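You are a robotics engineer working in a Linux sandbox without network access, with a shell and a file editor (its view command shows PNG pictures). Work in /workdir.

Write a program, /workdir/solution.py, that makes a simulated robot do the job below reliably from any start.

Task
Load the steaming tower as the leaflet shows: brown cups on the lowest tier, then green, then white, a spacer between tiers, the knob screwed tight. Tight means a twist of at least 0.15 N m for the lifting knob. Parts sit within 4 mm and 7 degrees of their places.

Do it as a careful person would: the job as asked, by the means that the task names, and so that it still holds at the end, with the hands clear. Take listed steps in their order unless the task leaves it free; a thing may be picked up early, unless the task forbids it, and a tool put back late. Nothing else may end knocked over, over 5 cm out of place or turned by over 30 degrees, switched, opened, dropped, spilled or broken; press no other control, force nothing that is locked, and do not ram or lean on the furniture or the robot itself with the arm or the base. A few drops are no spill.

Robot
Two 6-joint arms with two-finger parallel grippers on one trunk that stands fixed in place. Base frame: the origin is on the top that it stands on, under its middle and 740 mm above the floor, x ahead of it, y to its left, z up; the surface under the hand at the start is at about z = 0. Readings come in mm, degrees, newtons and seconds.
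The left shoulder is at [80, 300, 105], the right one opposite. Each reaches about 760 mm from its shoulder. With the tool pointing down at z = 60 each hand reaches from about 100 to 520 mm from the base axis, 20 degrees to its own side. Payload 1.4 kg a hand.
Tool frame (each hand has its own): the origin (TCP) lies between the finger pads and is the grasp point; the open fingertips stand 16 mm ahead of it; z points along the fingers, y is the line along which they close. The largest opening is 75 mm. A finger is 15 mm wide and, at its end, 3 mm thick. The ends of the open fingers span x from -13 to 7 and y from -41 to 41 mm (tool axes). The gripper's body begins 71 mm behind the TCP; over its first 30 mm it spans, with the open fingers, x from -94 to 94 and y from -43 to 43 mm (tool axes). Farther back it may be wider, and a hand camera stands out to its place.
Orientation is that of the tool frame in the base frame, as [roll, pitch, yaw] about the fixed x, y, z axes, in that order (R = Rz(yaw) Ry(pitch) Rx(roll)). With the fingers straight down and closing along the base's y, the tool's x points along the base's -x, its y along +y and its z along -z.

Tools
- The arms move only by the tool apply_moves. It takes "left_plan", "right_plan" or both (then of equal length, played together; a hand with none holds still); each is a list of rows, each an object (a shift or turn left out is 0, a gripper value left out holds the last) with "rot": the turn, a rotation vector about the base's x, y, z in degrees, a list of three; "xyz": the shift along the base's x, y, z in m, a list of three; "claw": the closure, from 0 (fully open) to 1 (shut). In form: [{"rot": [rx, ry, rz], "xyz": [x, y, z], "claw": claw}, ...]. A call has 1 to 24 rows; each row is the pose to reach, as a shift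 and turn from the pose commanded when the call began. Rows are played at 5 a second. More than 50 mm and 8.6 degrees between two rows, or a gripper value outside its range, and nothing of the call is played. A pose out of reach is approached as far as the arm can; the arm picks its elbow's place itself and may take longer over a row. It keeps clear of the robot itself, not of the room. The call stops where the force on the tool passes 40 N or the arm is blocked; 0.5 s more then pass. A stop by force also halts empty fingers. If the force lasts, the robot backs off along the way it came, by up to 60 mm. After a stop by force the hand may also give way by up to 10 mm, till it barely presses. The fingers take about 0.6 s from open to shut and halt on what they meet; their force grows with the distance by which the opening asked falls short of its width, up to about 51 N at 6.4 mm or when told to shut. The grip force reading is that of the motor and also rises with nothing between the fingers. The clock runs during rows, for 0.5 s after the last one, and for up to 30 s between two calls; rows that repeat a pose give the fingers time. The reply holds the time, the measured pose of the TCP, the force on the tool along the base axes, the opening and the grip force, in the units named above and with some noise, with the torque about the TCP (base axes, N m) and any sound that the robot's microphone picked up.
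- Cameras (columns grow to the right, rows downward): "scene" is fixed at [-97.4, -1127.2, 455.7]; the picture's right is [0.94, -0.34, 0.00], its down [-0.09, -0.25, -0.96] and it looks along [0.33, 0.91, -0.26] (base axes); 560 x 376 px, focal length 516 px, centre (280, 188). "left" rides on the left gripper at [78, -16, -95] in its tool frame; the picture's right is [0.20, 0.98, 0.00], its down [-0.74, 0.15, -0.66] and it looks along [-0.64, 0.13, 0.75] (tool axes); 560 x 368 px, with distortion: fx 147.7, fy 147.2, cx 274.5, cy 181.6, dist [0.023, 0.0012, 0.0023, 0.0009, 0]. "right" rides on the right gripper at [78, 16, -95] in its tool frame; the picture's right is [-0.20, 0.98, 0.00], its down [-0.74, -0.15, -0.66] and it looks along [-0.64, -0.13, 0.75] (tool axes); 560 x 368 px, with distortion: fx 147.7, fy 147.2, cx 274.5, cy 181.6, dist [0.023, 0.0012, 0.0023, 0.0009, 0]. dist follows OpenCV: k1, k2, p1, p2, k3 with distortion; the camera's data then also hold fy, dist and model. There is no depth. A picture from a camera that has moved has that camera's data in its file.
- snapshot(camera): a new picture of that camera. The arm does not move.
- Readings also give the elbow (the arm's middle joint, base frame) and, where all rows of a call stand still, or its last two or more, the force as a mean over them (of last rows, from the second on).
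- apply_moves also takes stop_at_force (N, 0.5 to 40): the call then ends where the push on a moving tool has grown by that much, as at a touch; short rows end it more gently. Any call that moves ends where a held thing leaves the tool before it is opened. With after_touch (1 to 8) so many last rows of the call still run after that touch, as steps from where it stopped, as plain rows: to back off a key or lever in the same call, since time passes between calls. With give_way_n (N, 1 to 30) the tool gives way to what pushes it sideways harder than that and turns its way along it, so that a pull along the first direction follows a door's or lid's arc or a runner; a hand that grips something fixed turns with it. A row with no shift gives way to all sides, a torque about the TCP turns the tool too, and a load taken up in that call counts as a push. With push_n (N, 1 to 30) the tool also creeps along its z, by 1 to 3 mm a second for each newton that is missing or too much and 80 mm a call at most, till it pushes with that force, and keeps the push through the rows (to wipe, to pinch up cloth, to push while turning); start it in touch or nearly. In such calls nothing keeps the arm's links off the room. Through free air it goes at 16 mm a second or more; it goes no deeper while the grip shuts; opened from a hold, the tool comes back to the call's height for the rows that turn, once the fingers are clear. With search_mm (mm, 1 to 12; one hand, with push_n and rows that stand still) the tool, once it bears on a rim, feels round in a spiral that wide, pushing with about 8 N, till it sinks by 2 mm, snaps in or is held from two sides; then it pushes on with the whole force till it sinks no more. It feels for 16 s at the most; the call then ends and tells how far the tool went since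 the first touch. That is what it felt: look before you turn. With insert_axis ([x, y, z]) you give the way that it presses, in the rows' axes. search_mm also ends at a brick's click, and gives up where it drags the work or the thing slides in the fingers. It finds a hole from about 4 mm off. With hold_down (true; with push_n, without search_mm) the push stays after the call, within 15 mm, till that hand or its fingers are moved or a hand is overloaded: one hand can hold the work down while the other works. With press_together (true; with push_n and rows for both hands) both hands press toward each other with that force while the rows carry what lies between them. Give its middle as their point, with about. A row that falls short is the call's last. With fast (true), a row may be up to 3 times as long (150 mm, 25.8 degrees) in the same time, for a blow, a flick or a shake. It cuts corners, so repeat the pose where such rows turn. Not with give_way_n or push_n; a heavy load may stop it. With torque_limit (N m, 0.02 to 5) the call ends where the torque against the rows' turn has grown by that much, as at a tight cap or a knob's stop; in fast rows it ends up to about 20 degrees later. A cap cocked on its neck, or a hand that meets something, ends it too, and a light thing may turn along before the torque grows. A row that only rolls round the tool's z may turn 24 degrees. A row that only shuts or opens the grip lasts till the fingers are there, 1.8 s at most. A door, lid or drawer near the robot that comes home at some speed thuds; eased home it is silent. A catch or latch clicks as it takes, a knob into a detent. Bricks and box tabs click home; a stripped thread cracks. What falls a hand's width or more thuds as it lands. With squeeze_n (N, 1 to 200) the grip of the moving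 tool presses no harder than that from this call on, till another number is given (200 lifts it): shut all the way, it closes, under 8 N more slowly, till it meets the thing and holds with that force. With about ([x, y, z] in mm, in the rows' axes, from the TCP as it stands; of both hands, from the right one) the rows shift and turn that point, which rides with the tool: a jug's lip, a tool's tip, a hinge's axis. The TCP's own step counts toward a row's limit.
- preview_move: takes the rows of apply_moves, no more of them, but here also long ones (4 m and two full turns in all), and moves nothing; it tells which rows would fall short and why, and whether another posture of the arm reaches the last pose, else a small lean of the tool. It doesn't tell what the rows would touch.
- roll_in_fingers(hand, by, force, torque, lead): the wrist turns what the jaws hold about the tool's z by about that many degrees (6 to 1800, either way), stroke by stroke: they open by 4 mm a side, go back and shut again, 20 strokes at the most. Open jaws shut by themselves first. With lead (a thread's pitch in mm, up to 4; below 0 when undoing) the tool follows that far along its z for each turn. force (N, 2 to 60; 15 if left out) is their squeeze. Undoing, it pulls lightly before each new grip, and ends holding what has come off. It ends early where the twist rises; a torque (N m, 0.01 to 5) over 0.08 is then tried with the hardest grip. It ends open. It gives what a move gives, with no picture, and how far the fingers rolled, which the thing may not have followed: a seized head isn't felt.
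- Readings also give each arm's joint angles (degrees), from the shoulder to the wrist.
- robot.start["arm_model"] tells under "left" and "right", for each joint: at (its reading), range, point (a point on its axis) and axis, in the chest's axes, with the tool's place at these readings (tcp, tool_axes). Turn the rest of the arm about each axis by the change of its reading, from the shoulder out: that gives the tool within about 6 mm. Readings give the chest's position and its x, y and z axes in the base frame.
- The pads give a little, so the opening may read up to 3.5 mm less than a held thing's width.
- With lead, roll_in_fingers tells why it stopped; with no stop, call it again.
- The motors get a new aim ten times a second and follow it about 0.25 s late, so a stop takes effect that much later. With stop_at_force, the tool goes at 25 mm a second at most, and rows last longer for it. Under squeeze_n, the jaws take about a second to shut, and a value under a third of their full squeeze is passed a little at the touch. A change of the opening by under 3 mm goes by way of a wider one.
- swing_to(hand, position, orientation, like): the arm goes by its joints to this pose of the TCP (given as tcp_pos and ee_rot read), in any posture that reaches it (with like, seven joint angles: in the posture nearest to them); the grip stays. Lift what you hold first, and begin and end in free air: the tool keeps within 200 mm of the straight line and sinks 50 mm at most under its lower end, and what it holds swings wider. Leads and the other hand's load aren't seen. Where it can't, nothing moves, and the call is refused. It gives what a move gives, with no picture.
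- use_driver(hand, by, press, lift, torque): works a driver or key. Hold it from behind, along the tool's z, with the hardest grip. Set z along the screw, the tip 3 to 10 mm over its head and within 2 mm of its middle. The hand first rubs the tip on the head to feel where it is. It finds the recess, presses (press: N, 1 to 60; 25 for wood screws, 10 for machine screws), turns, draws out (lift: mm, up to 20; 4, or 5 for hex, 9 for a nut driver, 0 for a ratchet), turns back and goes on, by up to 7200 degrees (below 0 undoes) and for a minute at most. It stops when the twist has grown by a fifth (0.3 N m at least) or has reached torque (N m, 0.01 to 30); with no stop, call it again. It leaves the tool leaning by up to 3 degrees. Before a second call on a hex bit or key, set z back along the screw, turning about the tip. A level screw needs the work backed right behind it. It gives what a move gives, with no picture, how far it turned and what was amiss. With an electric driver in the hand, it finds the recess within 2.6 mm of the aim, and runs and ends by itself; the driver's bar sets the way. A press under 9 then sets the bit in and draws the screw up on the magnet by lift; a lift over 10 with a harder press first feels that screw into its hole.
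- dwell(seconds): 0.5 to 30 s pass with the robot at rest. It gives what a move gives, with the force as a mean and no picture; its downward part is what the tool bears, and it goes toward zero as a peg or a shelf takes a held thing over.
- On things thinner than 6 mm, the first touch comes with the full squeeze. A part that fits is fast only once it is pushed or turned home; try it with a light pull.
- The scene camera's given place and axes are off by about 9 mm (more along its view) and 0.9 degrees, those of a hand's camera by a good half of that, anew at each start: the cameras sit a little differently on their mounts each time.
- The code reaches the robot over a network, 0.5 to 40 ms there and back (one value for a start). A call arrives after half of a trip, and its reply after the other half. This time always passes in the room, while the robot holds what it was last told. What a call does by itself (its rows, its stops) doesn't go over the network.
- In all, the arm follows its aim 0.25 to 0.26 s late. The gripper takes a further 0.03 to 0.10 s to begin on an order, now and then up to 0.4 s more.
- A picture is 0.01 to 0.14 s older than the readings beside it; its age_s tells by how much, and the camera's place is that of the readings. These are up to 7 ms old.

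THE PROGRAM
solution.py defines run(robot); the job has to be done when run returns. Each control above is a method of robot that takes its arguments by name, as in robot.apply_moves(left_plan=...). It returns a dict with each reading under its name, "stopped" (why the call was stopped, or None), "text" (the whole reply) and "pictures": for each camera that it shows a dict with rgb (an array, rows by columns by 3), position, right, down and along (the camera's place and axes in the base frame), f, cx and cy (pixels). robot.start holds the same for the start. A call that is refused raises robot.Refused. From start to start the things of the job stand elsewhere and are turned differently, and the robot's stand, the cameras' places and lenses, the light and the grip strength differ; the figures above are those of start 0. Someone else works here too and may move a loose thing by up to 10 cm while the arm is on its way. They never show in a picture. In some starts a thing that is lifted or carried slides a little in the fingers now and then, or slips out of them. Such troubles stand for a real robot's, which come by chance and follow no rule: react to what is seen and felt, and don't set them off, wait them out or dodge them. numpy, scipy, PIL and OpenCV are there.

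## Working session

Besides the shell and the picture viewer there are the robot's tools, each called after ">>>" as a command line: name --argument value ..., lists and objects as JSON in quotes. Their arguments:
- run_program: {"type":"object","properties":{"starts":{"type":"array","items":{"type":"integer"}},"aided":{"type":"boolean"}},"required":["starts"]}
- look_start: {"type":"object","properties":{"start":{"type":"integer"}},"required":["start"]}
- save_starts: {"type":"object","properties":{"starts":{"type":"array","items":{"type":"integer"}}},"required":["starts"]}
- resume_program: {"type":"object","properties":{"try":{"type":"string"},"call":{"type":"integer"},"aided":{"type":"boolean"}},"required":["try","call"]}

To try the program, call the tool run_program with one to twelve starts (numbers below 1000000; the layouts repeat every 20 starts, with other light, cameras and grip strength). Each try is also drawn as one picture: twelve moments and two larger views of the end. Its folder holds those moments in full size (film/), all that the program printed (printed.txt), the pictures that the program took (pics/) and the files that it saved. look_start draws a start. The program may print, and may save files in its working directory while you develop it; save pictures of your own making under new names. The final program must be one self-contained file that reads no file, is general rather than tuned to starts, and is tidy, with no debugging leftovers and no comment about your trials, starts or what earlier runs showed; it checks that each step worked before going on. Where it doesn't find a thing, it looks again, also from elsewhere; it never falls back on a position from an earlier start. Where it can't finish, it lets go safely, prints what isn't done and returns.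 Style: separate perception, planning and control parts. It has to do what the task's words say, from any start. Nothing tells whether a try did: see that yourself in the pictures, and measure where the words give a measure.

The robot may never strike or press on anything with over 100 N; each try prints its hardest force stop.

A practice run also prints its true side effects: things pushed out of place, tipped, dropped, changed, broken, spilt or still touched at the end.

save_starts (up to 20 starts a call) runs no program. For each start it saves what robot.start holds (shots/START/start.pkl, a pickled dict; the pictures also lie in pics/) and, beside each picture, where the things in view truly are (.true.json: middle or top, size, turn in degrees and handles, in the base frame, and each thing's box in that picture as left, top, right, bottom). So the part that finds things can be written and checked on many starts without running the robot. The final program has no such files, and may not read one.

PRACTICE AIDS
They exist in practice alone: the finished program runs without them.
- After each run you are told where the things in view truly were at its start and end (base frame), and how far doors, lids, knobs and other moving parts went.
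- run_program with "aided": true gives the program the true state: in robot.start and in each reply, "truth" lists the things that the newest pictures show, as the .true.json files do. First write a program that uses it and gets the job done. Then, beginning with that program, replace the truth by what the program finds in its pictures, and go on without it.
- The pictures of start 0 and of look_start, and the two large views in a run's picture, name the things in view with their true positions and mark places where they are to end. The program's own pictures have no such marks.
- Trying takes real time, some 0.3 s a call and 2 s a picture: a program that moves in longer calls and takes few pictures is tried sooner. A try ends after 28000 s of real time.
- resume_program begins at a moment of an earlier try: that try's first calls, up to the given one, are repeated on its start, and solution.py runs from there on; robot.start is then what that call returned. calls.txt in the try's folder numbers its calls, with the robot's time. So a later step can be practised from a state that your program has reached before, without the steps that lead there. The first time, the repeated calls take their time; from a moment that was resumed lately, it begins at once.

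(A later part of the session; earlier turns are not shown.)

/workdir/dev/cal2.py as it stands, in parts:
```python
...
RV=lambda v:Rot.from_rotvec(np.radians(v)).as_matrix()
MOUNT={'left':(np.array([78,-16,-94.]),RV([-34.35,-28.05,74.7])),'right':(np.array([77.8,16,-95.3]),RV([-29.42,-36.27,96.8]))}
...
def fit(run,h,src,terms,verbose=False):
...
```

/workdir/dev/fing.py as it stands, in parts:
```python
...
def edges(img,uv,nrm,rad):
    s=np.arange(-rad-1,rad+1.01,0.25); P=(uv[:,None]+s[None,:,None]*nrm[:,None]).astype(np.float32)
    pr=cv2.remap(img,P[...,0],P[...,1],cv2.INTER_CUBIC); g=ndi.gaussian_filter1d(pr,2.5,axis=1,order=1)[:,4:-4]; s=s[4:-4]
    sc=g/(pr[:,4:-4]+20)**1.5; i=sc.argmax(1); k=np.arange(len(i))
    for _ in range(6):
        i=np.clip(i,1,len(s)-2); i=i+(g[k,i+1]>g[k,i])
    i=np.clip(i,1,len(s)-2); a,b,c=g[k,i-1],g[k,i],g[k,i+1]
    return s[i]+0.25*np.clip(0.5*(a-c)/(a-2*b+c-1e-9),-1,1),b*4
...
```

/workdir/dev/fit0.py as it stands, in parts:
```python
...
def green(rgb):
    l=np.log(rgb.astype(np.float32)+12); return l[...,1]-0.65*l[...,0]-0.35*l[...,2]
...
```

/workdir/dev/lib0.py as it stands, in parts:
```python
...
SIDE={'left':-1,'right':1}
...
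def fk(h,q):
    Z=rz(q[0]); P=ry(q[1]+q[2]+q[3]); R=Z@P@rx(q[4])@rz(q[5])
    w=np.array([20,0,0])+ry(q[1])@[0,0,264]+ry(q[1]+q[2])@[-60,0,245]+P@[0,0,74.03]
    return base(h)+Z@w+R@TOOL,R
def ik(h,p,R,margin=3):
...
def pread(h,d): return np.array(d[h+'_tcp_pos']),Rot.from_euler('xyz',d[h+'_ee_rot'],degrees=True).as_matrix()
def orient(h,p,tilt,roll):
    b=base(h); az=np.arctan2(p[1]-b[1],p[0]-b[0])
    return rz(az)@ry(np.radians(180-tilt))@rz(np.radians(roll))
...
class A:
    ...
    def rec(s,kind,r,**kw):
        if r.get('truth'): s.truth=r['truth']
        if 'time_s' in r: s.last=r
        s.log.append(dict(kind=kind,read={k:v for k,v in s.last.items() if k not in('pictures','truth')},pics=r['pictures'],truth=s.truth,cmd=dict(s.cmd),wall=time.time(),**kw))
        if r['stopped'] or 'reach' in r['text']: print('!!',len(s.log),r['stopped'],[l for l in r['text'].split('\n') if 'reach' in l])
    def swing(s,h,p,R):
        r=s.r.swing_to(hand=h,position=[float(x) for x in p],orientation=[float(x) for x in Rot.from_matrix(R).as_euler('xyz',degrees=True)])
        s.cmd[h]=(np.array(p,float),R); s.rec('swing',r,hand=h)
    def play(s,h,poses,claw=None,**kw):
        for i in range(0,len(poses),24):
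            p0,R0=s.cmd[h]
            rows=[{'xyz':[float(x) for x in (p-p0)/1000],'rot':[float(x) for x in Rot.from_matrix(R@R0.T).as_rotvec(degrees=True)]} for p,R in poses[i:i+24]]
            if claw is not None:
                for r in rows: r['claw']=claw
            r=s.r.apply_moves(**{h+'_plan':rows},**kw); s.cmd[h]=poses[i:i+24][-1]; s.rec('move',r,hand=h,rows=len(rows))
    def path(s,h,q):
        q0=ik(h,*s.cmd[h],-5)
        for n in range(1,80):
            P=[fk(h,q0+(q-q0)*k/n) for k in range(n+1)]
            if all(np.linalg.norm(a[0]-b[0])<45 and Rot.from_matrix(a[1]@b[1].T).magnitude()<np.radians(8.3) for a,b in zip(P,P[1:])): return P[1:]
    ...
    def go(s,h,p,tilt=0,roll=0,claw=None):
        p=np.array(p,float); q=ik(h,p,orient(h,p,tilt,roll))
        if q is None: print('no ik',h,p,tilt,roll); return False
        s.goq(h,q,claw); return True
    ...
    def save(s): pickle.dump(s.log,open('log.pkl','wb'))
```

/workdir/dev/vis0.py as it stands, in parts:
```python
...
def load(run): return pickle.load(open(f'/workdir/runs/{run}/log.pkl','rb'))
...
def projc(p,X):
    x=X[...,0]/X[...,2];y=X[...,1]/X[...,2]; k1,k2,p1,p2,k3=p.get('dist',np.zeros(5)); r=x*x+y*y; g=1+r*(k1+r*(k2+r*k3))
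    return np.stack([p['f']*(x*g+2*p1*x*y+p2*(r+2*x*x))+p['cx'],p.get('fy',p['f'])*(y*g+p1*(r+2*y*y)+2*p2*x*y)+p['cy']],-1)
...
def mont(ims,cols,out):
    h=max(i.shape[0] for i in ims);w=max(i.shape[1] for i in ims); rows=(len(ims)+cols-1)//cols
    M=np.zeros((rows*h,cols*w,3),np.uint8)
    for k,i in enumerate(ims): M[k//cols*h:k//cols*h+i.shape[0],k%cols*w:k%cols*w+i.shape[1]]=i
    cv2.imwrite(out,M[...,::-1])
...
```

```bash
cd /workdir/dev; sed -i 's/^    if verbose: print(.*/&\n    return d/' cal2.py; sed -i '/^for a,b in/d;/^for a,y in/d' fing.py; cat >> fing.py <<'E'
def onx(a,x0):
    a=np.array([70,135])+np.array(a)/2.3-.3
    return np.r_[x0,least_squares(lambda x:projc(p,(np.array([x0,x[0],x[1]])-[76.6,-18.5,-99.3])@mR)-a,[0,0]).x]
P0=np.array([[onx((171,221),6),onx((195,188),6),onx((341,88),4.5),[3.5,-41,15.8],[0,-38,15.8],[-7,-38,9],[-21,-38,-10],[-41,-39,-40]],
 [onx((756,315),6),onx((707,228),6),onx((607,122),4.5),[3.5,41,15.8],[0,38,15.8],[-7,38,9],[-21,38,-10],[-41,39,-40]]])
P0[0,:,1]+=37.5;P0[1,:,1]-=37.5
hands=[]
for run in ['003_start13','003_start19','003_start11']:
    log=load(run)
    for h in SIDE:
        d=fit(run,h,'tcp',['back','bp','br','flex'],True)
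        S=np.mean([e['pics'][h]['rgb'] for e in log if e['kind']=='snap' and e['cam']==h and e['tag']!='claw'],0)
        ims=[(S.mean(2).astype(np.float32),75.05)]+[(e['pics'][h]['rgb'].mean(2).astype(np.float32),e['read'][h+'_width']) for e in log if e['kind']=='snap' and e['cam']==h and e['tag']=='claw']
        hands.append(dict(h=h,m0=np.r_[d['mp'],d['mr']],ims=ims)); print([w for i,w in ims])
seg=[];
for k,n in enumerate([6,10,10,2,3,8,8]):
    for t in (np.arange(n)+1)/(n+1): seg.append((k,t))
K=np.array([s[0] for s in seg]);T=np.array([s[1] for s in seg])[:,None]
def pts(P,H,m,w,dt=0):
    mp,mR=MOUNT[H['h']]; X=P[:,K]*(1-T-dt)+P[:,K+1]*(T+dt); X=X+np.array([[[0,-w/2,0]],[[0,w/2,0]]])
    if H['h']=='right': X=X*[1,-1,1]
    return projc(p,(X-mp-m[:3])@(RV(m[3:])@mR))
x=np.r_[P0.ravel(),np.concatenate([H['m0'] for H in hands])]
for rad in (8,6,4,3,2,2,1.5):
    obs=[];P=x[:48].reshape(2,8,3)
    for i,H in enumerate(hands):
        m=x[48+6*i:54+6*i]
        for im,w in H['ims']:
            uv=pts(P,H,m,w); t=pts(P,H,m,w,.01)-uv; t/=np.linalg.norm(t,axis=-1,keepdims=True); n=np.stack([t[...,1],-t[...,0]],-1)*np.array([1,-1])[:,None,None]*-SIDE[H['h']]
            use=np.ones((2,len(K)),bool)
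            if w<60: use[0,K>=4]=False
            if w<10: use[:,K>=3]=False
            uv=uv.reshape(-1,2);n=n.reshape(-1,2); s,g=edges(im,uv,n,rad); obs.append((i,w,uv+s[:,None]*n,n,use.ravel()&(g>8)))
    def f(x):
        P=x[:48].reshape(2,8,3); o=[(P-P0).ravel()*0.02]
        for i,H in enumerate(hands): o.append((x[48+6*i:54+6*i]-H['m0'])*[.4,.4,.15,1,1,1])
        for i,w,uv,n,use in obs: o.append(((pts(P,hands[i],x[48+6*i:54+6*i],w).reshape(-1,2)-uv)*n).sum(1)[use])
        return np.concatenate(o)
    r=least_squares(f,x,loss='soft_l1',f_scale=rad/5); x=r.x; print(rad,np.percentile(abs(r.fun[84:]),[50,90]))
print(x[:48].reshape(2,8,3))
for i,H in enumerate(hands): print(H['h'],H['m0'],x[48+6*i:54+6*i])
E
time python3 fing.py| sed 's/array//g'
```

```text
003_start13 left tcp ['back', 'bp', 'br', 'flex'] px rms 0.417 [0.63 0.61 0.65 0.47 0.44 0.23]
    {'mp': ([ -3.04,  -2.93, -10.69]), 'mr': ([-0.34,  0.6 ,  0.12]), 'o0': ([ 0.81,  0.45,  0.02, -0.17]), 'o1': ([-0.89, -0.38,  0.06, -0.03]), 'o2': ([ 0.17, -0.08,  0.01, -0.4 ]), 'off': ([ 0.  ,  1.26,  2.53, -2.11, -0.16, -0.68]), 'bp': ([-5.09,  0.26, -2.56]), 'br': ([-0.18, -1.23,  0.  ]), 'flex': ([-0.  , -0.  , -0.34, -0.15,  0.  ,  0.  ]), 'back': ([0.14, 0.06, 0.03, 0.08, 0.12, 0.21])}
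[75.05, 75.3, 50.1, 26.1, 0.0]
003_start13 right tcp ['back', 'bp', 'br', 'flex'] px rms 0.257 [0.39 0.4  0.49 0.13 0.17 0.12]
    {'mp': ([-6.  , -0.32,  4.35]), 'mr': ([-0.58,  0.16, -0.07]), 'o0': ([0.02, 0.  , 1.06, 0.1 ]), 'o1': ([-0., -0., -0.,  0.]), 'o2': ([-0., -0., -0., -0.]), 'off': ([ 0.07, -0.89, -0.42, -1.03, -0.83, -0.35]), 'bp': ([-1.02, -0.2 , -0.38]), 'br': ([-0.35, -0.59,  0.01]), 'flex': ([-0.  ,  0.06,  0.26, -0.1 ,  0.  ,  0.  ]), 'back': ([0.2 , 0.03, 0.1 , 0.19, 0.14, 0.23])}
[75.05, 74.7, 49.9, 25.8, 0.0]
003_start19 left tcp ['back', 'bp', 'br', 'flex'] px rms 0.307 [0.53 0.43 0.57 0.16 0.2  0.14]
    {'mp': ([ 5.19, -0.38, -5.27]), 'mr': ([-0.08, -0.19, -0.19]), 'o0': ([ 0.16, -0.25, -1.18, -0.44]), 'o1': ([-0.13, -0.09, -0.25,  0.17]), 'o2': ([-0.15,  0.35,  0.34, -0.37]), 'off': ([-0.76,  0.99,  0.48,  1.26, -2.27, -1.58]), 'bp': ([ 6.92, -0.52, -2.97]), 'br': ([ 0.02, -1.53, -0.08]), 'flex': ([ 0.  ,  0.03, -0.  ,  0.44, -0.  , -0.  ]), 'back': ([ 0.21,  0.01, -0.01,  0.11,  0.13,  0.32])}
[75.05, 75.1, 50.0, 26.1, 0.0]
003_start19 right tcp ['back', 'bp', 'br', 'flex'] px rms 0.271 [0.62 0.52 0.77 0.14 0.17 0.19]
    {'mp': ([ 9.09,  6.46, -5.09]), 'mr': ([ 0.03, -0.74, -0.62]), 'o0': ([-0.02, -0.03,  0.99,  0.  ]), 'o1': ([ 0., -0., -0.,  0.]), 'o2': ([ 0., -0., -0., -0.]), 'off': ([-0.07,  0.05, -1.92,  0.25, -0.73, -2.79]), 'bp': ([ 1.22,  1.78, -0.36]), 'br': ([-0.07, -1.25, -0.01]), 'flex': ([ 0.  ,  0.08,  0.53, -0.28,  0.  ,  0.  ]), 'back': ([ 0.09, -0.07, -0.04,  0.08,  0.09,  0.27])}
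[75.05, 75.0, 50.2, 26.1, 0.0]
003_start11 left tcp ['back', 'bp', 'br', 'flex'] px rms 1.166 [2.58 2.03 2.88 0.78 0.72 0.51]
    {'mp': ([-6.37, -3.55,  0.39]), 'mr': ([-1.37,  0.16,  0.04]), 'o0': ([ 1.19, -0.22, -4.12, -0.02]), 'o1': ([-4.54,  1.37, -0.76, -0.06]), 'o2': ([ 3.3 , -1.17,  0.52, -0.51]), 'off': ([ 0.02, -2.96,  0.03, -3.84, -0.42, -1.96]), 'bp': ([ 2.39,  1.3 , 10.21]), 'br': ([ 0.46, -0.88,  0.  ]), 'flex': ([-0.  ,  0.29,  0.99,  0.66,  0.  , -0.  ]), 'back': ([ 0.32, -0.06, -0.11,  0.13,  0.19,  1.32])}
[75.05, 74.9, 49.9, 26.2, 0.1]
003_start11 right tcp ['back', 'bp', 'br', 'flex'] px rms 0.810 [2.22 1.85 1.74 1.11 1.19 0.95]
    {'mp': ([ 0.98,  8.57, -9.09]), 'mr': ([ 0.86,  1.02, -0.4 ]), 'o0': ([-0.16, -0.09,  1.94, -0.48]), 'o1': ([ 0., -0., -0., -0.]), 'o2': ([-0., -0., -0.,  0.]), 'off': ([-1.06, -4.88, -1.39,  1.05, -1.08,  0.91]), 'bp': ([ 9.08,  4.82, -0.7 ]), 'br': ([-1.55,  0.69, -0.12]), 'flex': ([-0.  ,  0.32,  0.8 ,  0.64,  0.  ,  0.  ]), 'back': ([0.38, 0.23, 0.15, 0.3 , 0.3 , 0.99])}
[75.05, 74.8, 49.9, 25.9, 0.0]
8 [0.26 0.73]
6 [0.23 0.61]
4 [0.2  0.56]
3 [0.2  0.58]
2 [0.18 0.49]
2 [0.19 0.54]
1.5 [0.18 0.51]
[[[  3.37 -23.9  -53.49]
  [  7.06 -24.44 -55.34]
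  [  6.98  -7.86 -15.64]
  [  6.63  -3.01  12.14]
  [  4.46  -1.12  13.99]
  [ -4.    -0.74  13.46]
  [-16.02  -0.51  -1.79]
  [-47.99  -2.87 -36.56]]

 [[  2.37  24.77 -94.6 ]
  [  7.17  20.35 -52.45]
  [  6.91   5.21 -15.37]
  [  6.93   0.52  11.25]
  [  4.48  -0.68  13.74]
  [ -5.76  -0.68  13.8 ]
  [-18.66  -0.71  -0.57]
  [-46.91   1.17 -31.54]]]
left [ -3.04  -2.93 -10.69  -0.34   0.6    0.12] [-3.04 -3.09 -5.09 -0.25  0.59  0.06]
right [-6.   -0.32  4.35 -0.58  0.16 -0.07] [-6.15 -0.09  3.85 -0.64  0.24 -0.19]
left [ 5.19 -0.38 -5.27 -0.08 -0.19 -0.19] [ 3.12 -1.03 -6.89 -0.12  0.2  -0.18]
right [ 9.09  6.46 -5.09  0.03 -0.74 -0.62] [ 7.73  7.36 -7.32 -0.01 -0.5  -0.7 ]
left [-6.37 -3.55  0.39 -1.37  0.16  0.04] [-3.34 -0.53 -0.11 -0.61 -0.26 -0.24]
right [ 0.98  8.57 -9.09  0.86  1.02 -0.4 ] [ 4.88  4.99 -6.41  0.08  0.06 -0.74]
real	0m26.681s
user	0m43.446s
sys	0m0.096s
```

```bash
cd /workdir/dev; cat > cal3.py <<'E'
from cal2 import *
for run in ['003_start13','003_start19','003_start11']:
  for h in SIDE:
    S=[r for r in D if r['run']==run and r['h']==h and r['rms']<0.2 and len(r['ids'])>=14]; p=S[0]['p']
    K=np.array([[p['f'],0,p['cx']],[0,p['fy'],p['cy']],[0,0,1]])
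    O=[V[r['ids']].astype(np.float32) for r in S];I=[r['uv'].astype(np.float32) for r in S]
    fl=cv2.CALIB_USE_INTRINSIC_GUESS|cv2.CALIB_FIX_K2|cv2.CALIB_FIX_K3|cv2.CALIB_FIX_TANGENT_DIST|cv2.CALIB_FIX_K1|cv2.CALIB_FIX_ASPECT_RATIO
    a=cv2.calibrateCameraExtended(O,I,(560,368),K.copy(),p['dist'].copy(),flags=fl)
    b=cv2.calibrateCamera(O,I,(560,368),K.copy(),p['dist'].copy(),flags=fl|cv2.CALIB_FIX_FOCAL_LENGTH|cv2.CALIB_FIX_PRINCIPAL_POINT)
    print(run,h,'age',np.mean([r['p']['age_s'] for r in S]).round(3),'%.3f %.3f'%(b[0],a[0]),(a[1]-K)[[0,0,1],[0,2,2]],a[5].ravel()[1:4])
E
python3 cal3.py
```

```text
003_start13 left age 0.033 0.151 0.148 [-0.04 -0.33 -0.41] [0.19 0.08 0.21]
003_start13 right age 0.027 0.180 0.179 [ 0.01 -0.55 -0.15] [0.32 0.19 0.45]
003_start19 left age 0.03 0.139 0.136 [-0.07 -0.33 -0.59] [0.2  0.08 0.22]
003_start19 right age 0.029 0.176 0.173 [-0.72 -0.19 -1.44] [0.42 0.19 0.5 ]
003_start11 left age 0.116 0.137 0.131 [ 0.27 -0.34 -0.43] [0.16 0.07 0.18]
003_start11 right age 0.112 0.184 0.182 [-0.41 -0.41 -1.53] [0.7  0.33 0.8 ]
```

```bash
cd /workdir; cat > solution.py <<'E'
import sys; sys.path.insert(0,'/workdir/dev')
from lib0 import *
def run(robot):
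    a=A(robot); rng=np.random.default_rng(1); h='left'
    p=np.array([260,330.,190]); a.swing(h,p,orient(h,p,20,0))
    for p,t,r in [((380,400,120),0,40),((330,300,180),20,-40),((400,380,130),5,0)]:
        a.go(h,p,t,r)
        for k in range(3): a.rec('dwell',robot.dwell(seconds=0.5))
    q0=ik(h,*a.cmd[h]); sc=np.array([1,1,-1,2,1,2])
    for v in list(np.arange(0,2.6,.25))+list(np.arange(2.25,-2.6,-.25))+list(np.arange(-2.25,1.6,.25)):
        a.play(h,[fk(h,q0+np.radians(v*sc))]*2)
    for k in range(25):
        a.play(h,[fk(h,q0+np.radians(rng.uniform(-1.3,1.3,6)*sc*[1,1,1,.7,1,1]))]*2)
    a.save()
E
```

```text
(no output)
```

>>> run_program --starts '[1,2]'

```text
start 1: the program ran to its end; ended at 83 s after 85 calls; force stops 0; side effects: none; picture: runs/004_start1/film.png
truly, at the start (base frame, mm): tower base middle [303.0, -155.0, 66.0], turned -91.0 degrees; bean cake cup middle [335.0, -467.0, 13.0], turned 145.0 degrees; bean cake cup middle [173.0, -255.0, 13.0], turned -102.0 degrees; bean cake cup middle [501.0, -377.0, 13.0], turned 2.0 degrees; bean cake cup middle [417.0, -382.0, 13.0], turned -121.0 degrees; tier spacer middle [308.0, -8.0, 13.0], turned -63.0 degrees; cup tier middle [437.0, 49.0, 9.0], turned -80.0 degrees; pandan cake cup middle [201.0, -448.0, 13.0], turned 29.0 degrees; pandan cake cup middle [499.0, -297.0, 13.0], turned -27.0 degrees; pandan cake cup middle [329.0, -382.0, 13.0], turned 94.0 degrees; pandan cake cup middle [515.0, -488.0, 13.0], turned 31.0 degrees; tier spacer middle [220.0, -37.0, 13.0], turned -100.0 degrees; cup tier middle [198.0, 160.0, 9.0], turned -97.0 degrees; shrimp cake cup middle [423.0, -468.0, 13.0], turned -71.0 degrees; shrimp cake cup middle [335.0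, -297.0, 13.0], turned 51.0 degrees; shrimp cake cup middle [201.0, -342.0, 13.0], turned -96.0 degrees
truly, at the end (base frame, mm): tower base middle [303.0, -155.0, 66.0], turned -91.0 degrees; bean cake cup middle [335.0, -467.0, 13.0], turned 145.0 degrees; bean cake cup middle [173.0, -255.0, 13.0], turned -102.0 degrees; bean cake cup middle [501.0, -377.0, 13.0], turned 2.0 degrees; bean cake cup middle [417.0, -382.0, 13.0], turned -121.0 degrees; tier spacer middle [308.0, -8.0, 13.0], turned -63.0 degrees; cup tier middle [437.0, 49.0, 9.0], turned -80.0 degrees; pandan cake cup middle [201.0, -448.0, 13.0], turned 29.0 degrees; pandan cake cup middle [499.0, -297.0, 13.0], turned -27.0 degrees; pandan cake cup middle [329.0, -382.0, 13.0], turned 94.0 degrees; pandan cake cup middle [515.0, -488.0, 13.0], turned 31.0 degrees; tier spacer middle [220.0, -37.0, 13.0], turned -100.0 degrees; cup tier middle [198.0, 160.0, 9.0], turned -97.0 degrees; shrimp cake cup middle [423.0, -468.0, 13.0], turned -71.0 degrees; shrimp cake cup middle [335.0, -297.0, 13.0], turned 51.0 degrees; shrimp cake cup middle [201.0, -342.0, 13.0], turned -96.0 degrees

start 2: the program ran to its end; ended at 82 s after 85 calls; force stops 0; side effects: none; picture: runs/004_start2/film.png
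truly, at the start (base frame, mm): tower base middle [212.0, -154.0, 66.0], turned 93.0 degrees; bean cake cup middle [335.0, -467.0, 13.0], turned 145.0 degrees; bean cake cup middle [353.0, -199.0, 13.0], turned -99.0 degrees; bean cake cup middle [499.0, -380.0, 13.0], turned 20.0 degrees; bean cake cup middle [417.0, -382.0, 13.0], turned -121.0 degrees; tier spacer middle [254.0, -41.0, 13.0], turned -91.0 degrees; cup tier middle [401.0, -35.0, 9.0], turned -92.0 degrees; pandan cake cup middle [147.0, -453.0, 13.0], turned -25.0 degrees; pandan cake cup middle [499.0, -297.0, 13.0], turned -27.0 degrees; pandan cake cup middle [337.0, -387.0, 13.0], turned 95.0 degrees; pandan cake cup middle [512.0, -508.0, 13.0], turned 87.0 degrees; tier spacer middle [180.0, 33.0, 13.0], turned -82.0 degrees; cup tier middle [423.0, 208.0, 9.0], turned 31.0 degrees; shrimp cake cup middle [428.0, -493.0, 13.0], turned -56.0 degrees; shrimp cake cup middle [252.0, -291.0, 13.0], turned 31.0 degrees; shrimp cake cup middle [159.0, -365.0, 13.0], turned -72.0 degrees
truly, at the end (base frame, mm): tower base middle [212.0, -154.0, 66.0], turned 93.0 degrees; bean cake cup middle [335.0, -467.0, 13.0], turned 145.0 degrees; bean cake cup middle [353.0, -199.0, 13.0], turned -99.0 degrees; bean cake cup middle [499.0, -380.0, 13.0], turned 20.0 degrees; bean cake cup middle [417.0, -382.0, 13.0], turned -121.0 degrees; tier spacer middle [254.0, -41.0, 13.0], turned -91.0 degrees; cup tier middle [401.0, -35.0, 9.0], turned -92.0 degrees; pandan cake cup middle [147.0, -453.0, 13.0], turned -25.0 degrees; pandan cake cup middle [499.0, -297.0, 13.0], turned -27.0 degrees; pandan cake cup middle [337.0, -387.0, 13.0], turned 95.0 degrees; pandan cake cup middle [512.0, -508.0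, 13.0], turned 87.0 degrees; tier spacer middle [180.0, 33.0, 13.0], turned -82.0 degrees; cup tier middle [423.0, 208.0, 9.0], turned 31.0 degrees; shrimp cake cup middle [428.0, -493.0, 13.0], turned -56.0 degrees; shrimp cake cup middle [252.0, -291.0, 13.0], turned 31.0 degrees; shrimp cake cup middle [159.0, -365.0, 13.0], turned -72.0 degrees
```

```bash
cd /workdir/dev; python3 - <<'E'
from fit0 import *
import glob
np.set_printoptions(precision=2,suppress=True,linewidth=220,floatmode='fixed',sign=' ')
log=load(sorted(glob.glob('../runs/*_start1'))[-1].split('/')[-1]);h='left'
q0=ik(h,*log[12]['cmd'][h])
for i,e in enumerate(log[:62]):
    q=ik(h,*pread(h,e['read']),-5);c=ik(h,*e['cmd'][h],-5)
    if i<13: print(e['kind'],np.degrees(q-c))
    else: print('%.2f'%np.degrees(c-q0)[0],np.degrees(q-q0),np.round(e['read']['left_wrist_force'],1).tolist())
print(np.diff([e['wall'] for e in log])[-5:])
E
```

```text
swing [-0.43 -0.34 -0.72  1.55  0.50 -0.85]
move [-0.36 -0.61  1.80 -1.56  0.36 -2.31]
dwell [-0.30 -0.55  1.24 -0.96  0.31 -0.74]
dwell [-0.28 -0.52  1.18 -0.93  0.31 -0.73]
dwell [-0.24 -0.60  1.26 -1.02  0.37 -0.69]
move [ 0.73  0.67 -1.09  1.46 -0.41  3.15]
dwell [ 0.40  0.66 -0.79  0.92 -0.33  0.87]
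dwell [ 0.39  0.65 -0.75  0.90 -0.37  0.77]
dwell [ 0.38  0.65 -0.73  0.88 -0.34  0.85]
move [-0.38 -0.98  1.81 -1.67  0.72 -2.73]
dwell [-0.32 -0.95  1.28 -0.64  0.73 -0.77]
dwell [-0.29 -0.91  1.21 -0.60  0.73 -0.75]
dwell [-0.29 -0.99  1.28 -0.70  0.73 -0.75]
0.00 [-0.28 -0.96  1.24 -0.69  0.73 -0.74] [-3.0, -1.4, -2.2]
0.25 [-0.30 -0.87  0.75  0.01  0.65 -0.56] [-3.1, -0.8, -2.1]
0.50 [-0.06 -0.60  0.55  0.35  0.70 -0.02] [-3.3, -1.2, -2.2]
0.75 [ 0.46 -0.39  0.49  0.71  0.84  0.60] [-3.9, -0.9, -1.2]
1.00 [ 0.56 -0.21  0.22  1.21  0.79  1.40] [-4.9, -1.9, -2.2]
1.25 [ 0.59  0.03  0.07  1.62  0.79  1.63] [-3.1, -1.1, -2.0]
1.50 [ 1.18  0.40 -0.19  2.13  1.11  2.32] [-4.1, -0.9, -1.2]
1.75 [ 1.16  0.34 -0.14  2.35  1.11  2.50] [-4.1, -0.7, -2.6]
2.00 [ 1.51  0.64 -0.51  3.03  1.40  2.95] [-4.1, -1.7, -2.8]
2.25 [ 1.54  1.07 -1.14  3.87  1.58  3.68] [-3.9, -1.4, -2.1]
2.50 [ 1.94  1.31 -1.48  4.40  1.86  4.18] [-2.2, -0.5, -1.4]
2.25 [ 1.95  1.39 -1.60  4.44  1.86  4.20] [-3.7, -1.4, -1.4]
2.00 [ 1.78  1.43 -1.68  4.39  1.87  4.12] [-2.1, -1.5, -1.6]
1.75 [ 1.82  1.33 -1.54  4.14  1.88  4.16] [-0.5, -0.2, 0.1]
1.50 [ 1.65  1.40 -1.70  3.62  1.82  3.79] [1.0, 0.3, 0.7]
1.25 [ 1.57  1.31 -1.60  3.28  1.71  3.21] [1.7, 1.2, 0.6]
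1.00 [ 1.48  1.27 -1.47  2.98  1.71  2.82] [1.1, 0.7, 0.1]
0.75 [ 1.21  1.29 -1.59  2.45  1.32  2.44] [2.5, 0.7, 1.6]
0.50 [ 0.87  1.23 -1.03  1.53  1.00  1.70] [3.1, 1.9, 1.4]
0.25 [ 0.47  1.27 -0.77  1.01  0.57  1.21] [3.7, 1.9, 0.9]
0.00 [ 0.43  1.21 -0.53  0.53  0.54  0.67] [3.8, 1.0, 1.8]
-0.25 [ 0.14  1.16 -0.12 -0.03  0.32  0.28] [3.9, 1.1, 1.3]
-0.50 [-0.05  0.91 -0.00 -0.41 -0.00 -0.01] [4.5, 0.8, 1.3]
-0.75 [-0.36  0.90 -0.01 -0.68 -0.37 -0.82] [3.8, 1.2, 1.0]
-1.00 [-0.61  0.67  0.19 -1.16 -0.42 -1.26] [2.9, 1.1, 1.4]
-1.25 [-0.65  0.37  0.57 -1.53 -0.44 -1.40] [3.1, 1.0, 0.5]
-1.50 [-1.16 -0.01  0.67 -2.22 -1.08 -2.40] [4.9, 1.6, 2.2]
-1.75 [-1.33 -0.35  1.00 -2.80 -1.15 -2.77] [3.7, 0.7, 2.0]
-2.00 [-1.72 -0.38  1.03 -2.97 -1.61 -3.15] [3.7, 0.4, 1.9]
-2.25 [-1.83 -0.71  1.33 -3.52 -1.64 -3.85] [4.0, 1.1, 2.3]
-2.50 [-1.99 -1.09  1.67 -4.17 -1.72 -4.11] [3.0, 2.1, 2.7]
-2.25 [-1.93 -1.10  1.69 -4.21 -1.62 -4.05] [3.8, 0.2, 1.3]
-2.00 [-1.86 -1.02  1.62 -4.11 -1.60 -3.98] [1.8, 1.0, -0.3]
-1.75 [-1.62 -1.07  1.64 -4.08 -1.58 -3.84] [1.3, 0.6, 0.2]
-1.50 [-1.64 -1.11  1.76 -3.76 -1.57 -3.96] [-0.2, 0.1, -0.7]
-1.25 [-1.60 -1.10  1.72 -3.65 -1.47 -3.32] [0.0, 0.0, -0.5]
-1.00 [-1.52 -1.03  1.67 -2.68 -1.54 -2.76] [-1.6, -0.6, -0.9]
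-0.75 [-1.43 -1.02  1.64 -2.56 -1.51 -2.57] [-1.7, 0.1, -0.7]
-0.50 [-1.18 -0.96  1.52 -2.01 -1.36 -2.32] [-1.7, -0.7, -1.9]
-0.25 [-0.83 -1.01  1.60 -1.57 -1.05 -1.38] [-3.1, -1.5, -1.3]
0.00 [-0.48 -0.95  1.40 -0.94 -0.60 -1.03] [-3.6, -1.6, -2.9]
0.25 [-0.33 -0.94  1.23 -0.69 -0.52 -0.18] [-3.9, -2.0, -1.2]
0.50 [ 0.04 -0.82  1.05 -0.23 -0.18  0.18] [-4.0, -2.2, -2.7]
0.75 [ 0.40 -0.61  0.65  0.46  0.25  0.63] [-3.2, -1.6, -2.3]
1.00 [ 0.46  0.08  0.06  1.27  0.28  1.30] [-3.5, -1.8, -1.8]
1.25 [ 0.75  0.29 -0.23  1.85  0.59  1.69] [-4.3, -2.1, -2.0]
1.50 [ 1.15  0.51 -0.55  2.37  0.90  2.19] [-3.0, -2.0, -1.6]
0.03 [ 0.72  0.64 -0.29  2.36  0.43  0.66] [0.3, 0.8, 1.5]
0.85 [ 0.86  0.51 -0.26 -0.54  0.45  0.50] [1.4, 0.7, 0.7]
[ 1.39  0.87  0.91  1.00  0.88]
```

```bash
cd /workdir; cat > solution.py <<'E'
import sys; sys.path.insert(0,'/workdir/dev')
from lib0 import *
def run(robot):
    a=A(robot); rng=np.random.default_rng(1); h='left'
    p=np.array([260,330.,190]); a.swing(h,p,orient(h,p,20,0))
    a.go(h,(400,380,130),5,0); a.rec('dwell',robot.dwell(seconds=0.5))
    q0=ik(h,*a.cmd[h]); sc=np.array([1,1,-1,1,-1,1])
    for v in np.arange(0,2.01,.08): a.play(h,[fk(h,q0+np.radians(v*sc))]*2); a.log[-1]['tag']='ramp'
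    for k in range(4): a.play(h,[a.cmd[h]]*2); a.log[-1]['tag']='still'
    q1=ik(h,*a.cmd[h])
    for v in np.arange(0.08,1.2,.08): a.play(h,[fk(h,q1+np.radians([v,0,0,0,0,0]))]*2); a.log[-1]['tag']='j1'
    db=np.array([.45,1.25,1.35,.75,.5,.75])
    for k in range(10):
        q=q0+np.radians(rng.uniform(-1,1,6))
        rows=[]
        for n,s in enumerate(np.linspace(1.6,0.7,10)): rows+=[fk(h,q+np.radians(db*sc*s*(-1)**n))]*2
        a.play(h,rows+[fk(h,q)]*2); a.log[-1]['tag']='dither'
    a.save()
E
```

```text
(no output)
```

>>> run_program --starts '[1]' --aided true

```text
start 1: the program ran to its end; ended at 94 s after 57 calls; force stops 0; side effects: none; picture: runs/005_start1/film.png
truly, at the start (base frame, mm): tower base middle [303.0, -155.0, 66.0], turned -91.0 degrees; bean cake cup middle [335.0, -467.0, 13.0], turned 145.0 degrees; bean cake cup middle [173.0, -255.0, 13.0], turned -102.0 degrees; bean cake cup middle [501.0, -377.0, 13.0], turned 2.0 degrees; bean cake cup middle [417.0, -382.0, 13.0], turned -121.0 degrees; tier spacer middle [308.0, -8.0, 13.0], turned -63.0 degrees; cup tier middle [437.0, 49.0, 9.0], turned -80.0 degrees; pandan cake cup middle [201.0, -448.0, 13.0], turned 29.0 degrees; pandan cake cup middle [499.0, -297.0, 13.0], turned -27.0 degrees; pandan cake cup middle [329.0, -382.0, 13.0], turned 94.0 degrees; pandan cake cup middle [515.0, -488.0, 13.0], turned 31.0 degrees; tier spacer middle [220.0, -37.0, 13.0], turned -100.0 degrees; cup tier middle [198.0, 160.0, 9.0], turned -97.0 degrees; shrimp cake cup middle [423.0, -468.0, 13.0], turned -71.0 degrees; shrimp cake cup middle [335.0, -297.0, 13.0], turned 51.0 degrees; shrimp cake cup middle [201.0, -342.0, 13.0], turned -96.0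 degrees
truly, at the end (base frame, mm): tower base middle [303.0, -155.0, 66.0], turned -91.0 degrees; bean cake cup middle [335.0, -467.0, 13.0], turned 145.0 degrees; bean cake cup middle [173.0, -255.0, 13.0], turned -102.0 degrees; bean cake cup middle [501.0, -377.0, 13.0], turned 2.0 degrees; bean cake cup middle [417.0, -382.0, 13.0], turned -121.0 degrees; tier spacer middle [308.0, -8.0, 13.0], turned -63.0 degrees; cup tier middle [437.0, 49.0, 9.0], turned -80.0 degrees; pandan cake cup middle [201.0, -448.0, 13.0], turned 29.0 degrees; pandan cake cup middle [499.0, -297.0, 13.0], turned -27.0 degrees; pandan cake cup middle [329.0, -382.0, 13.0], turned 94.0 degrees; pandan cake cup middle [515.0, -488.0, 13.0], turned 31.0 degrees; tier spacer middle [220.0, -37.0, 13.0], turned -100.0 degrees; cup tier middle [198.0, 160.0, 9.0], turned -97.0 degrees; shrimp cake cup middle [423.0, -468.0, 13.0], turned -71.0 degrees; shrimp cake cup middle [335.0, -297.0, 13.0], turned 51.0 degrees; shrimp cake cup middle [201.0, -342.0, 13.0], turned -96.0 degrees
```

```bash
cd /workdir/dev; python3 - <<'E'
from fit0 import *
import glob
np.set_printoptions(precision=2,suppress=True,linewidth=220,floatmode='fixed',sign=' ')
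log=load(sorted(glob.glob('../runs/*_start1'))[-1].split('/')[-1]);h='left'
q0=ik(h,*log[2]['cmd'][h])
for i,e in enumerate(log[3:]):
    q=ik(h,*pread(h,e['read']),-5);c=ik(h,*e['cmd'][h],-5)
    if e['tag']=='dither': print(np.degrees(q-c),pread(h,e['read'])[0]-e['cmd'][h][0])
    elif e['tag']=='j1': print('%.2f %.2f'%(np.degrees(c-q0)[0],np.degrees(q-q0)[0]),e['read']['left_tcp_pos'])
    else: print('%.2f'%np.degrees(c-q0)[0],np.degrees(q-q0))
E
```

```text
0.00 [-0.38 -0.82  1.46 -1.24  0.33 -0.74]
0.08 [-0.38 -0.74  1.33 -1.10  0.33 -0.73]
0.16 [-0.35 -0.74  1.24 -0.80  0.24 -0.61]
0.24 [-0.30 -0.76  1.19 -0.83  0.27 -0.36]
0.32 [-0.28 -0.83  1.15 -0.72  0.16 -0.43]
0.40 [-0.14 -0.78  1.08 -0.70  0.16 -0.39]
0.48 [-0.01 -0.81  1.04 -0.64  0.16 -0.37]
0.56 [ 0.16 -0.72  0.97 -0.65  0.18 -0.20]
0.64 [ 0.16 -0.04 -0.01  0.26 -0.12 -0.20]
0.72 [ 0.27 -0.15  0.12  0.23 -0.12 -0.19]
0.80 [ 0.28 -0.12  0.05  0.27 -0.12 -0.18]
0.88 [ 0.47 -0.13  0.09  0.24 -0.18  0.21]
0.96 [ 0.48 -0.12  0.08  0.24 -0.18  0.22]
1.04 [ 0.62 -0.04 -0.09  0.33 -0.17  0.36]
1.12 [ 0.63  0.04 -0.19  0.44 -0.77  0.37]
1.20 [ 0.66 -0.05 -0.07  0.31 -0.77  0.40]
1.28 [ 0.92 -0.02 -0.16  0.37 -0.76  0.46]
1.36 [ 0.93  0.01 -0.23  0.41 -0.76  0.47]
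1.44 [ 0.96  0.33 -0.20  0.66 -0.95  0.70]
1.52 [ 0.99  0.37 -0.32  0.74 -1.05  0.73]
1.60 [ 1.27  0.38 -0.34  0.74 -1.03  1.00]
1.68 [ 1.28  0.39 -0.35  0.74 -1.03  1.02]
1.76 [ 1.50  0.40 -0.31  0.69 -1.01  1.23]
1.84 [ 1.46  0.79 -0.39  0.97 -1.22  1.20]
1.92 [ 1.50  0.80 -0.40  0.97 -1.33  1.14]
2.00 [ 1.63  0.86 -0.53  1.04 -1.33  1.17]
2.00 [ 1.67  0.88 -0.55  1.05 -1.32  1.21]
2.00 [ 1.69  0.88 -0.59  1.08 -1.32  1.23]
2.00 [ 1.70  0.91 -0.63  1.09 -1.32  1.24]
2.00 [ 1.72  0.91 -0.71  1.18 -1.32  1.26]
2.08 1.80 [394.3, 394.8, 128.4]
2.16 1.82 [394.3, 394.9, 128.4]
2.24 1.90 [394.3, 395.5, 128.4]
2.32 1.99 [394.4, 396.1, 128.9]
2.40 2.10 [394.4, 396.9, 129.0]
2.48 2.27 [394.2, 398.0, 129.1]
2.56 2.25 [394.3, 398.5, 129.1]
2.64 2.27 [394.2, 398.6, 129.3]
2.72 2.36 [394.1, 399.1, 129.2]
2.80 2.51 [394.4, 400.2, 128.8]
2.88 2.53 [394.6, 400.4, 128.8]
2.96 2.66 [394.2, 401.1, 128.7]
3.04 2.67 [394.4, 401.5, 128.7]
3.12 2.69 [394.4, 401.6, 128.7]
[ 0.26  0.47 -0.09  0.14 -0.12  0.28] [-0.56  2.07 -2.23]
[ 0.35  0.36  0.09  0.18 -0.06  0.37] [-1.55  2.33 -2.42]
[ 0.30  0.58 -0.31  0.33  0.24  0.29] [-0.32  1.32 -2.01]
[ 0.35  0.20  0.06  0.05 -0.07  0.13] [-0.88  2.27 -1.36]
[ 0.30  0.37 -0.37  0.40  0.18  0.32] [-0.52  1.49 -0.52]
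[ 0.15  0.41  0.01  0.14 -0.06  0.08] [-0.71  0.96 -2.33]
[ 0.05  0.39  0.50  0.01 -0.02  0.06] [-1.87 -0.02 -4.28]
[ 0.25  0.16  0.14 -0.21  0.13  0.17] [ 0.15  1.35 -1.55]
[ 0.23  0.65  0.16  0.10  0.15  0.16] [-1.06  0.86 -4.28]
[ 0.19  0.31 -0.09 -0.01 -0.15  0.07] [ 0.18  1.69 -1.37]
```

```bash
cd /workdir
cd dev; python3 - <<'E'
from cal2 import *
for run in ['003_start13','003_start19','003_start11']:
    log=load(run)
    for h in SIDE:
        C=[]
        for e in log:
            if e['kind']=='snap' and e['cam']==h:
                im=e['pics'][h]['rgb'][:170]; G=green(cv2.blur(im,(3,3))); m=G>np.percentile(G,60); C.append(np.median(im[m],0))
        C=np.array(C,float); print(run,h,np.median(C,0),'G range',C[:,1].min(),C[:,1].max(),'chroma sd',np.log(C[:,[0,2]]/C[:,1:2]).std(0).round(3)*100)
ims=[]
for s in [1,5,6,13,14,18]:
    d=pickle.load(open(f'../shots/{s}/start.pkl','rb')); p=d['pictures']['scene']
    im=top(p,np.array([400,0,0]),1400,700)[:,130:560].copy(); im=np.ascontiguousarray(np.rot90(im))
    for x in (0,500,600): cv2.line(im,(0,409-x//2),(700,409-x//2),(255,0,0),1)
    ims.append(im)
mont(ims,2,'../v/a.png')
print([ (s,h[0],np.median(pickle.load(open(f'../shots/{s}/start.pkl','rb'))['pictures'][h]['rgb'][:120,250:400].reshape(-1,3),0).astype(int).tolist()) for s in range(20) for h in ['right']])
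E
```

```text
003_start13 left [107. 129. 118.] G range 116.0 149.0 chroma sd [0.8 0.7]
003_start13 right [102.  126.5 114.5] G range 102.0 144.0 chroma sd [0.5 0.9]
003_start19 left [114.  118.5  95. ] G range 109.0 131.0 chroma sd [0.5 0.5]
003_start19 right [117.  137.5 118. ] G range 118.0 154.0 chroma sd [0.5 0.6]
003_start11 left [114.  136.5 121.5] G range 118.0 163.0 chroma sd [0.4 0.4]
003_start11 right [101.5 114.   99. ] G range 100.0 128.0 chroma sd [0.6 0.9]
[(0, 'r', [98, 119, 109]), (1, 'r', [118, 160, 163]), (2, 'r', [118, 154, 147]), (3, 'r', [123, 157, 150]), (4, 'r', [141, 172, 168]), (5, 'r', [108, 129, 117]), (6, 'r', [137, 159, 147]), (7, 'r', [130, 150, 135]), (8, 'r', [164, 179, 156]), (9, 'r', [139, 165, 147]), (10, 'r', [140, 165, 152]), (11, 'r', [113, 124, 109]), (12, 'r', [113, 133, 122]), (13, 'r', [108, 131, 118]), (14, 'r', [117, 142, 135]), (15, 'r', [116, 132, 117]), (16, 'r', [117, 145, 143]), (17, 'r', [129, 154, 148]), (18, 'r', [98, 125, 121]), (19, 'r', [133, 154, 134])]
```

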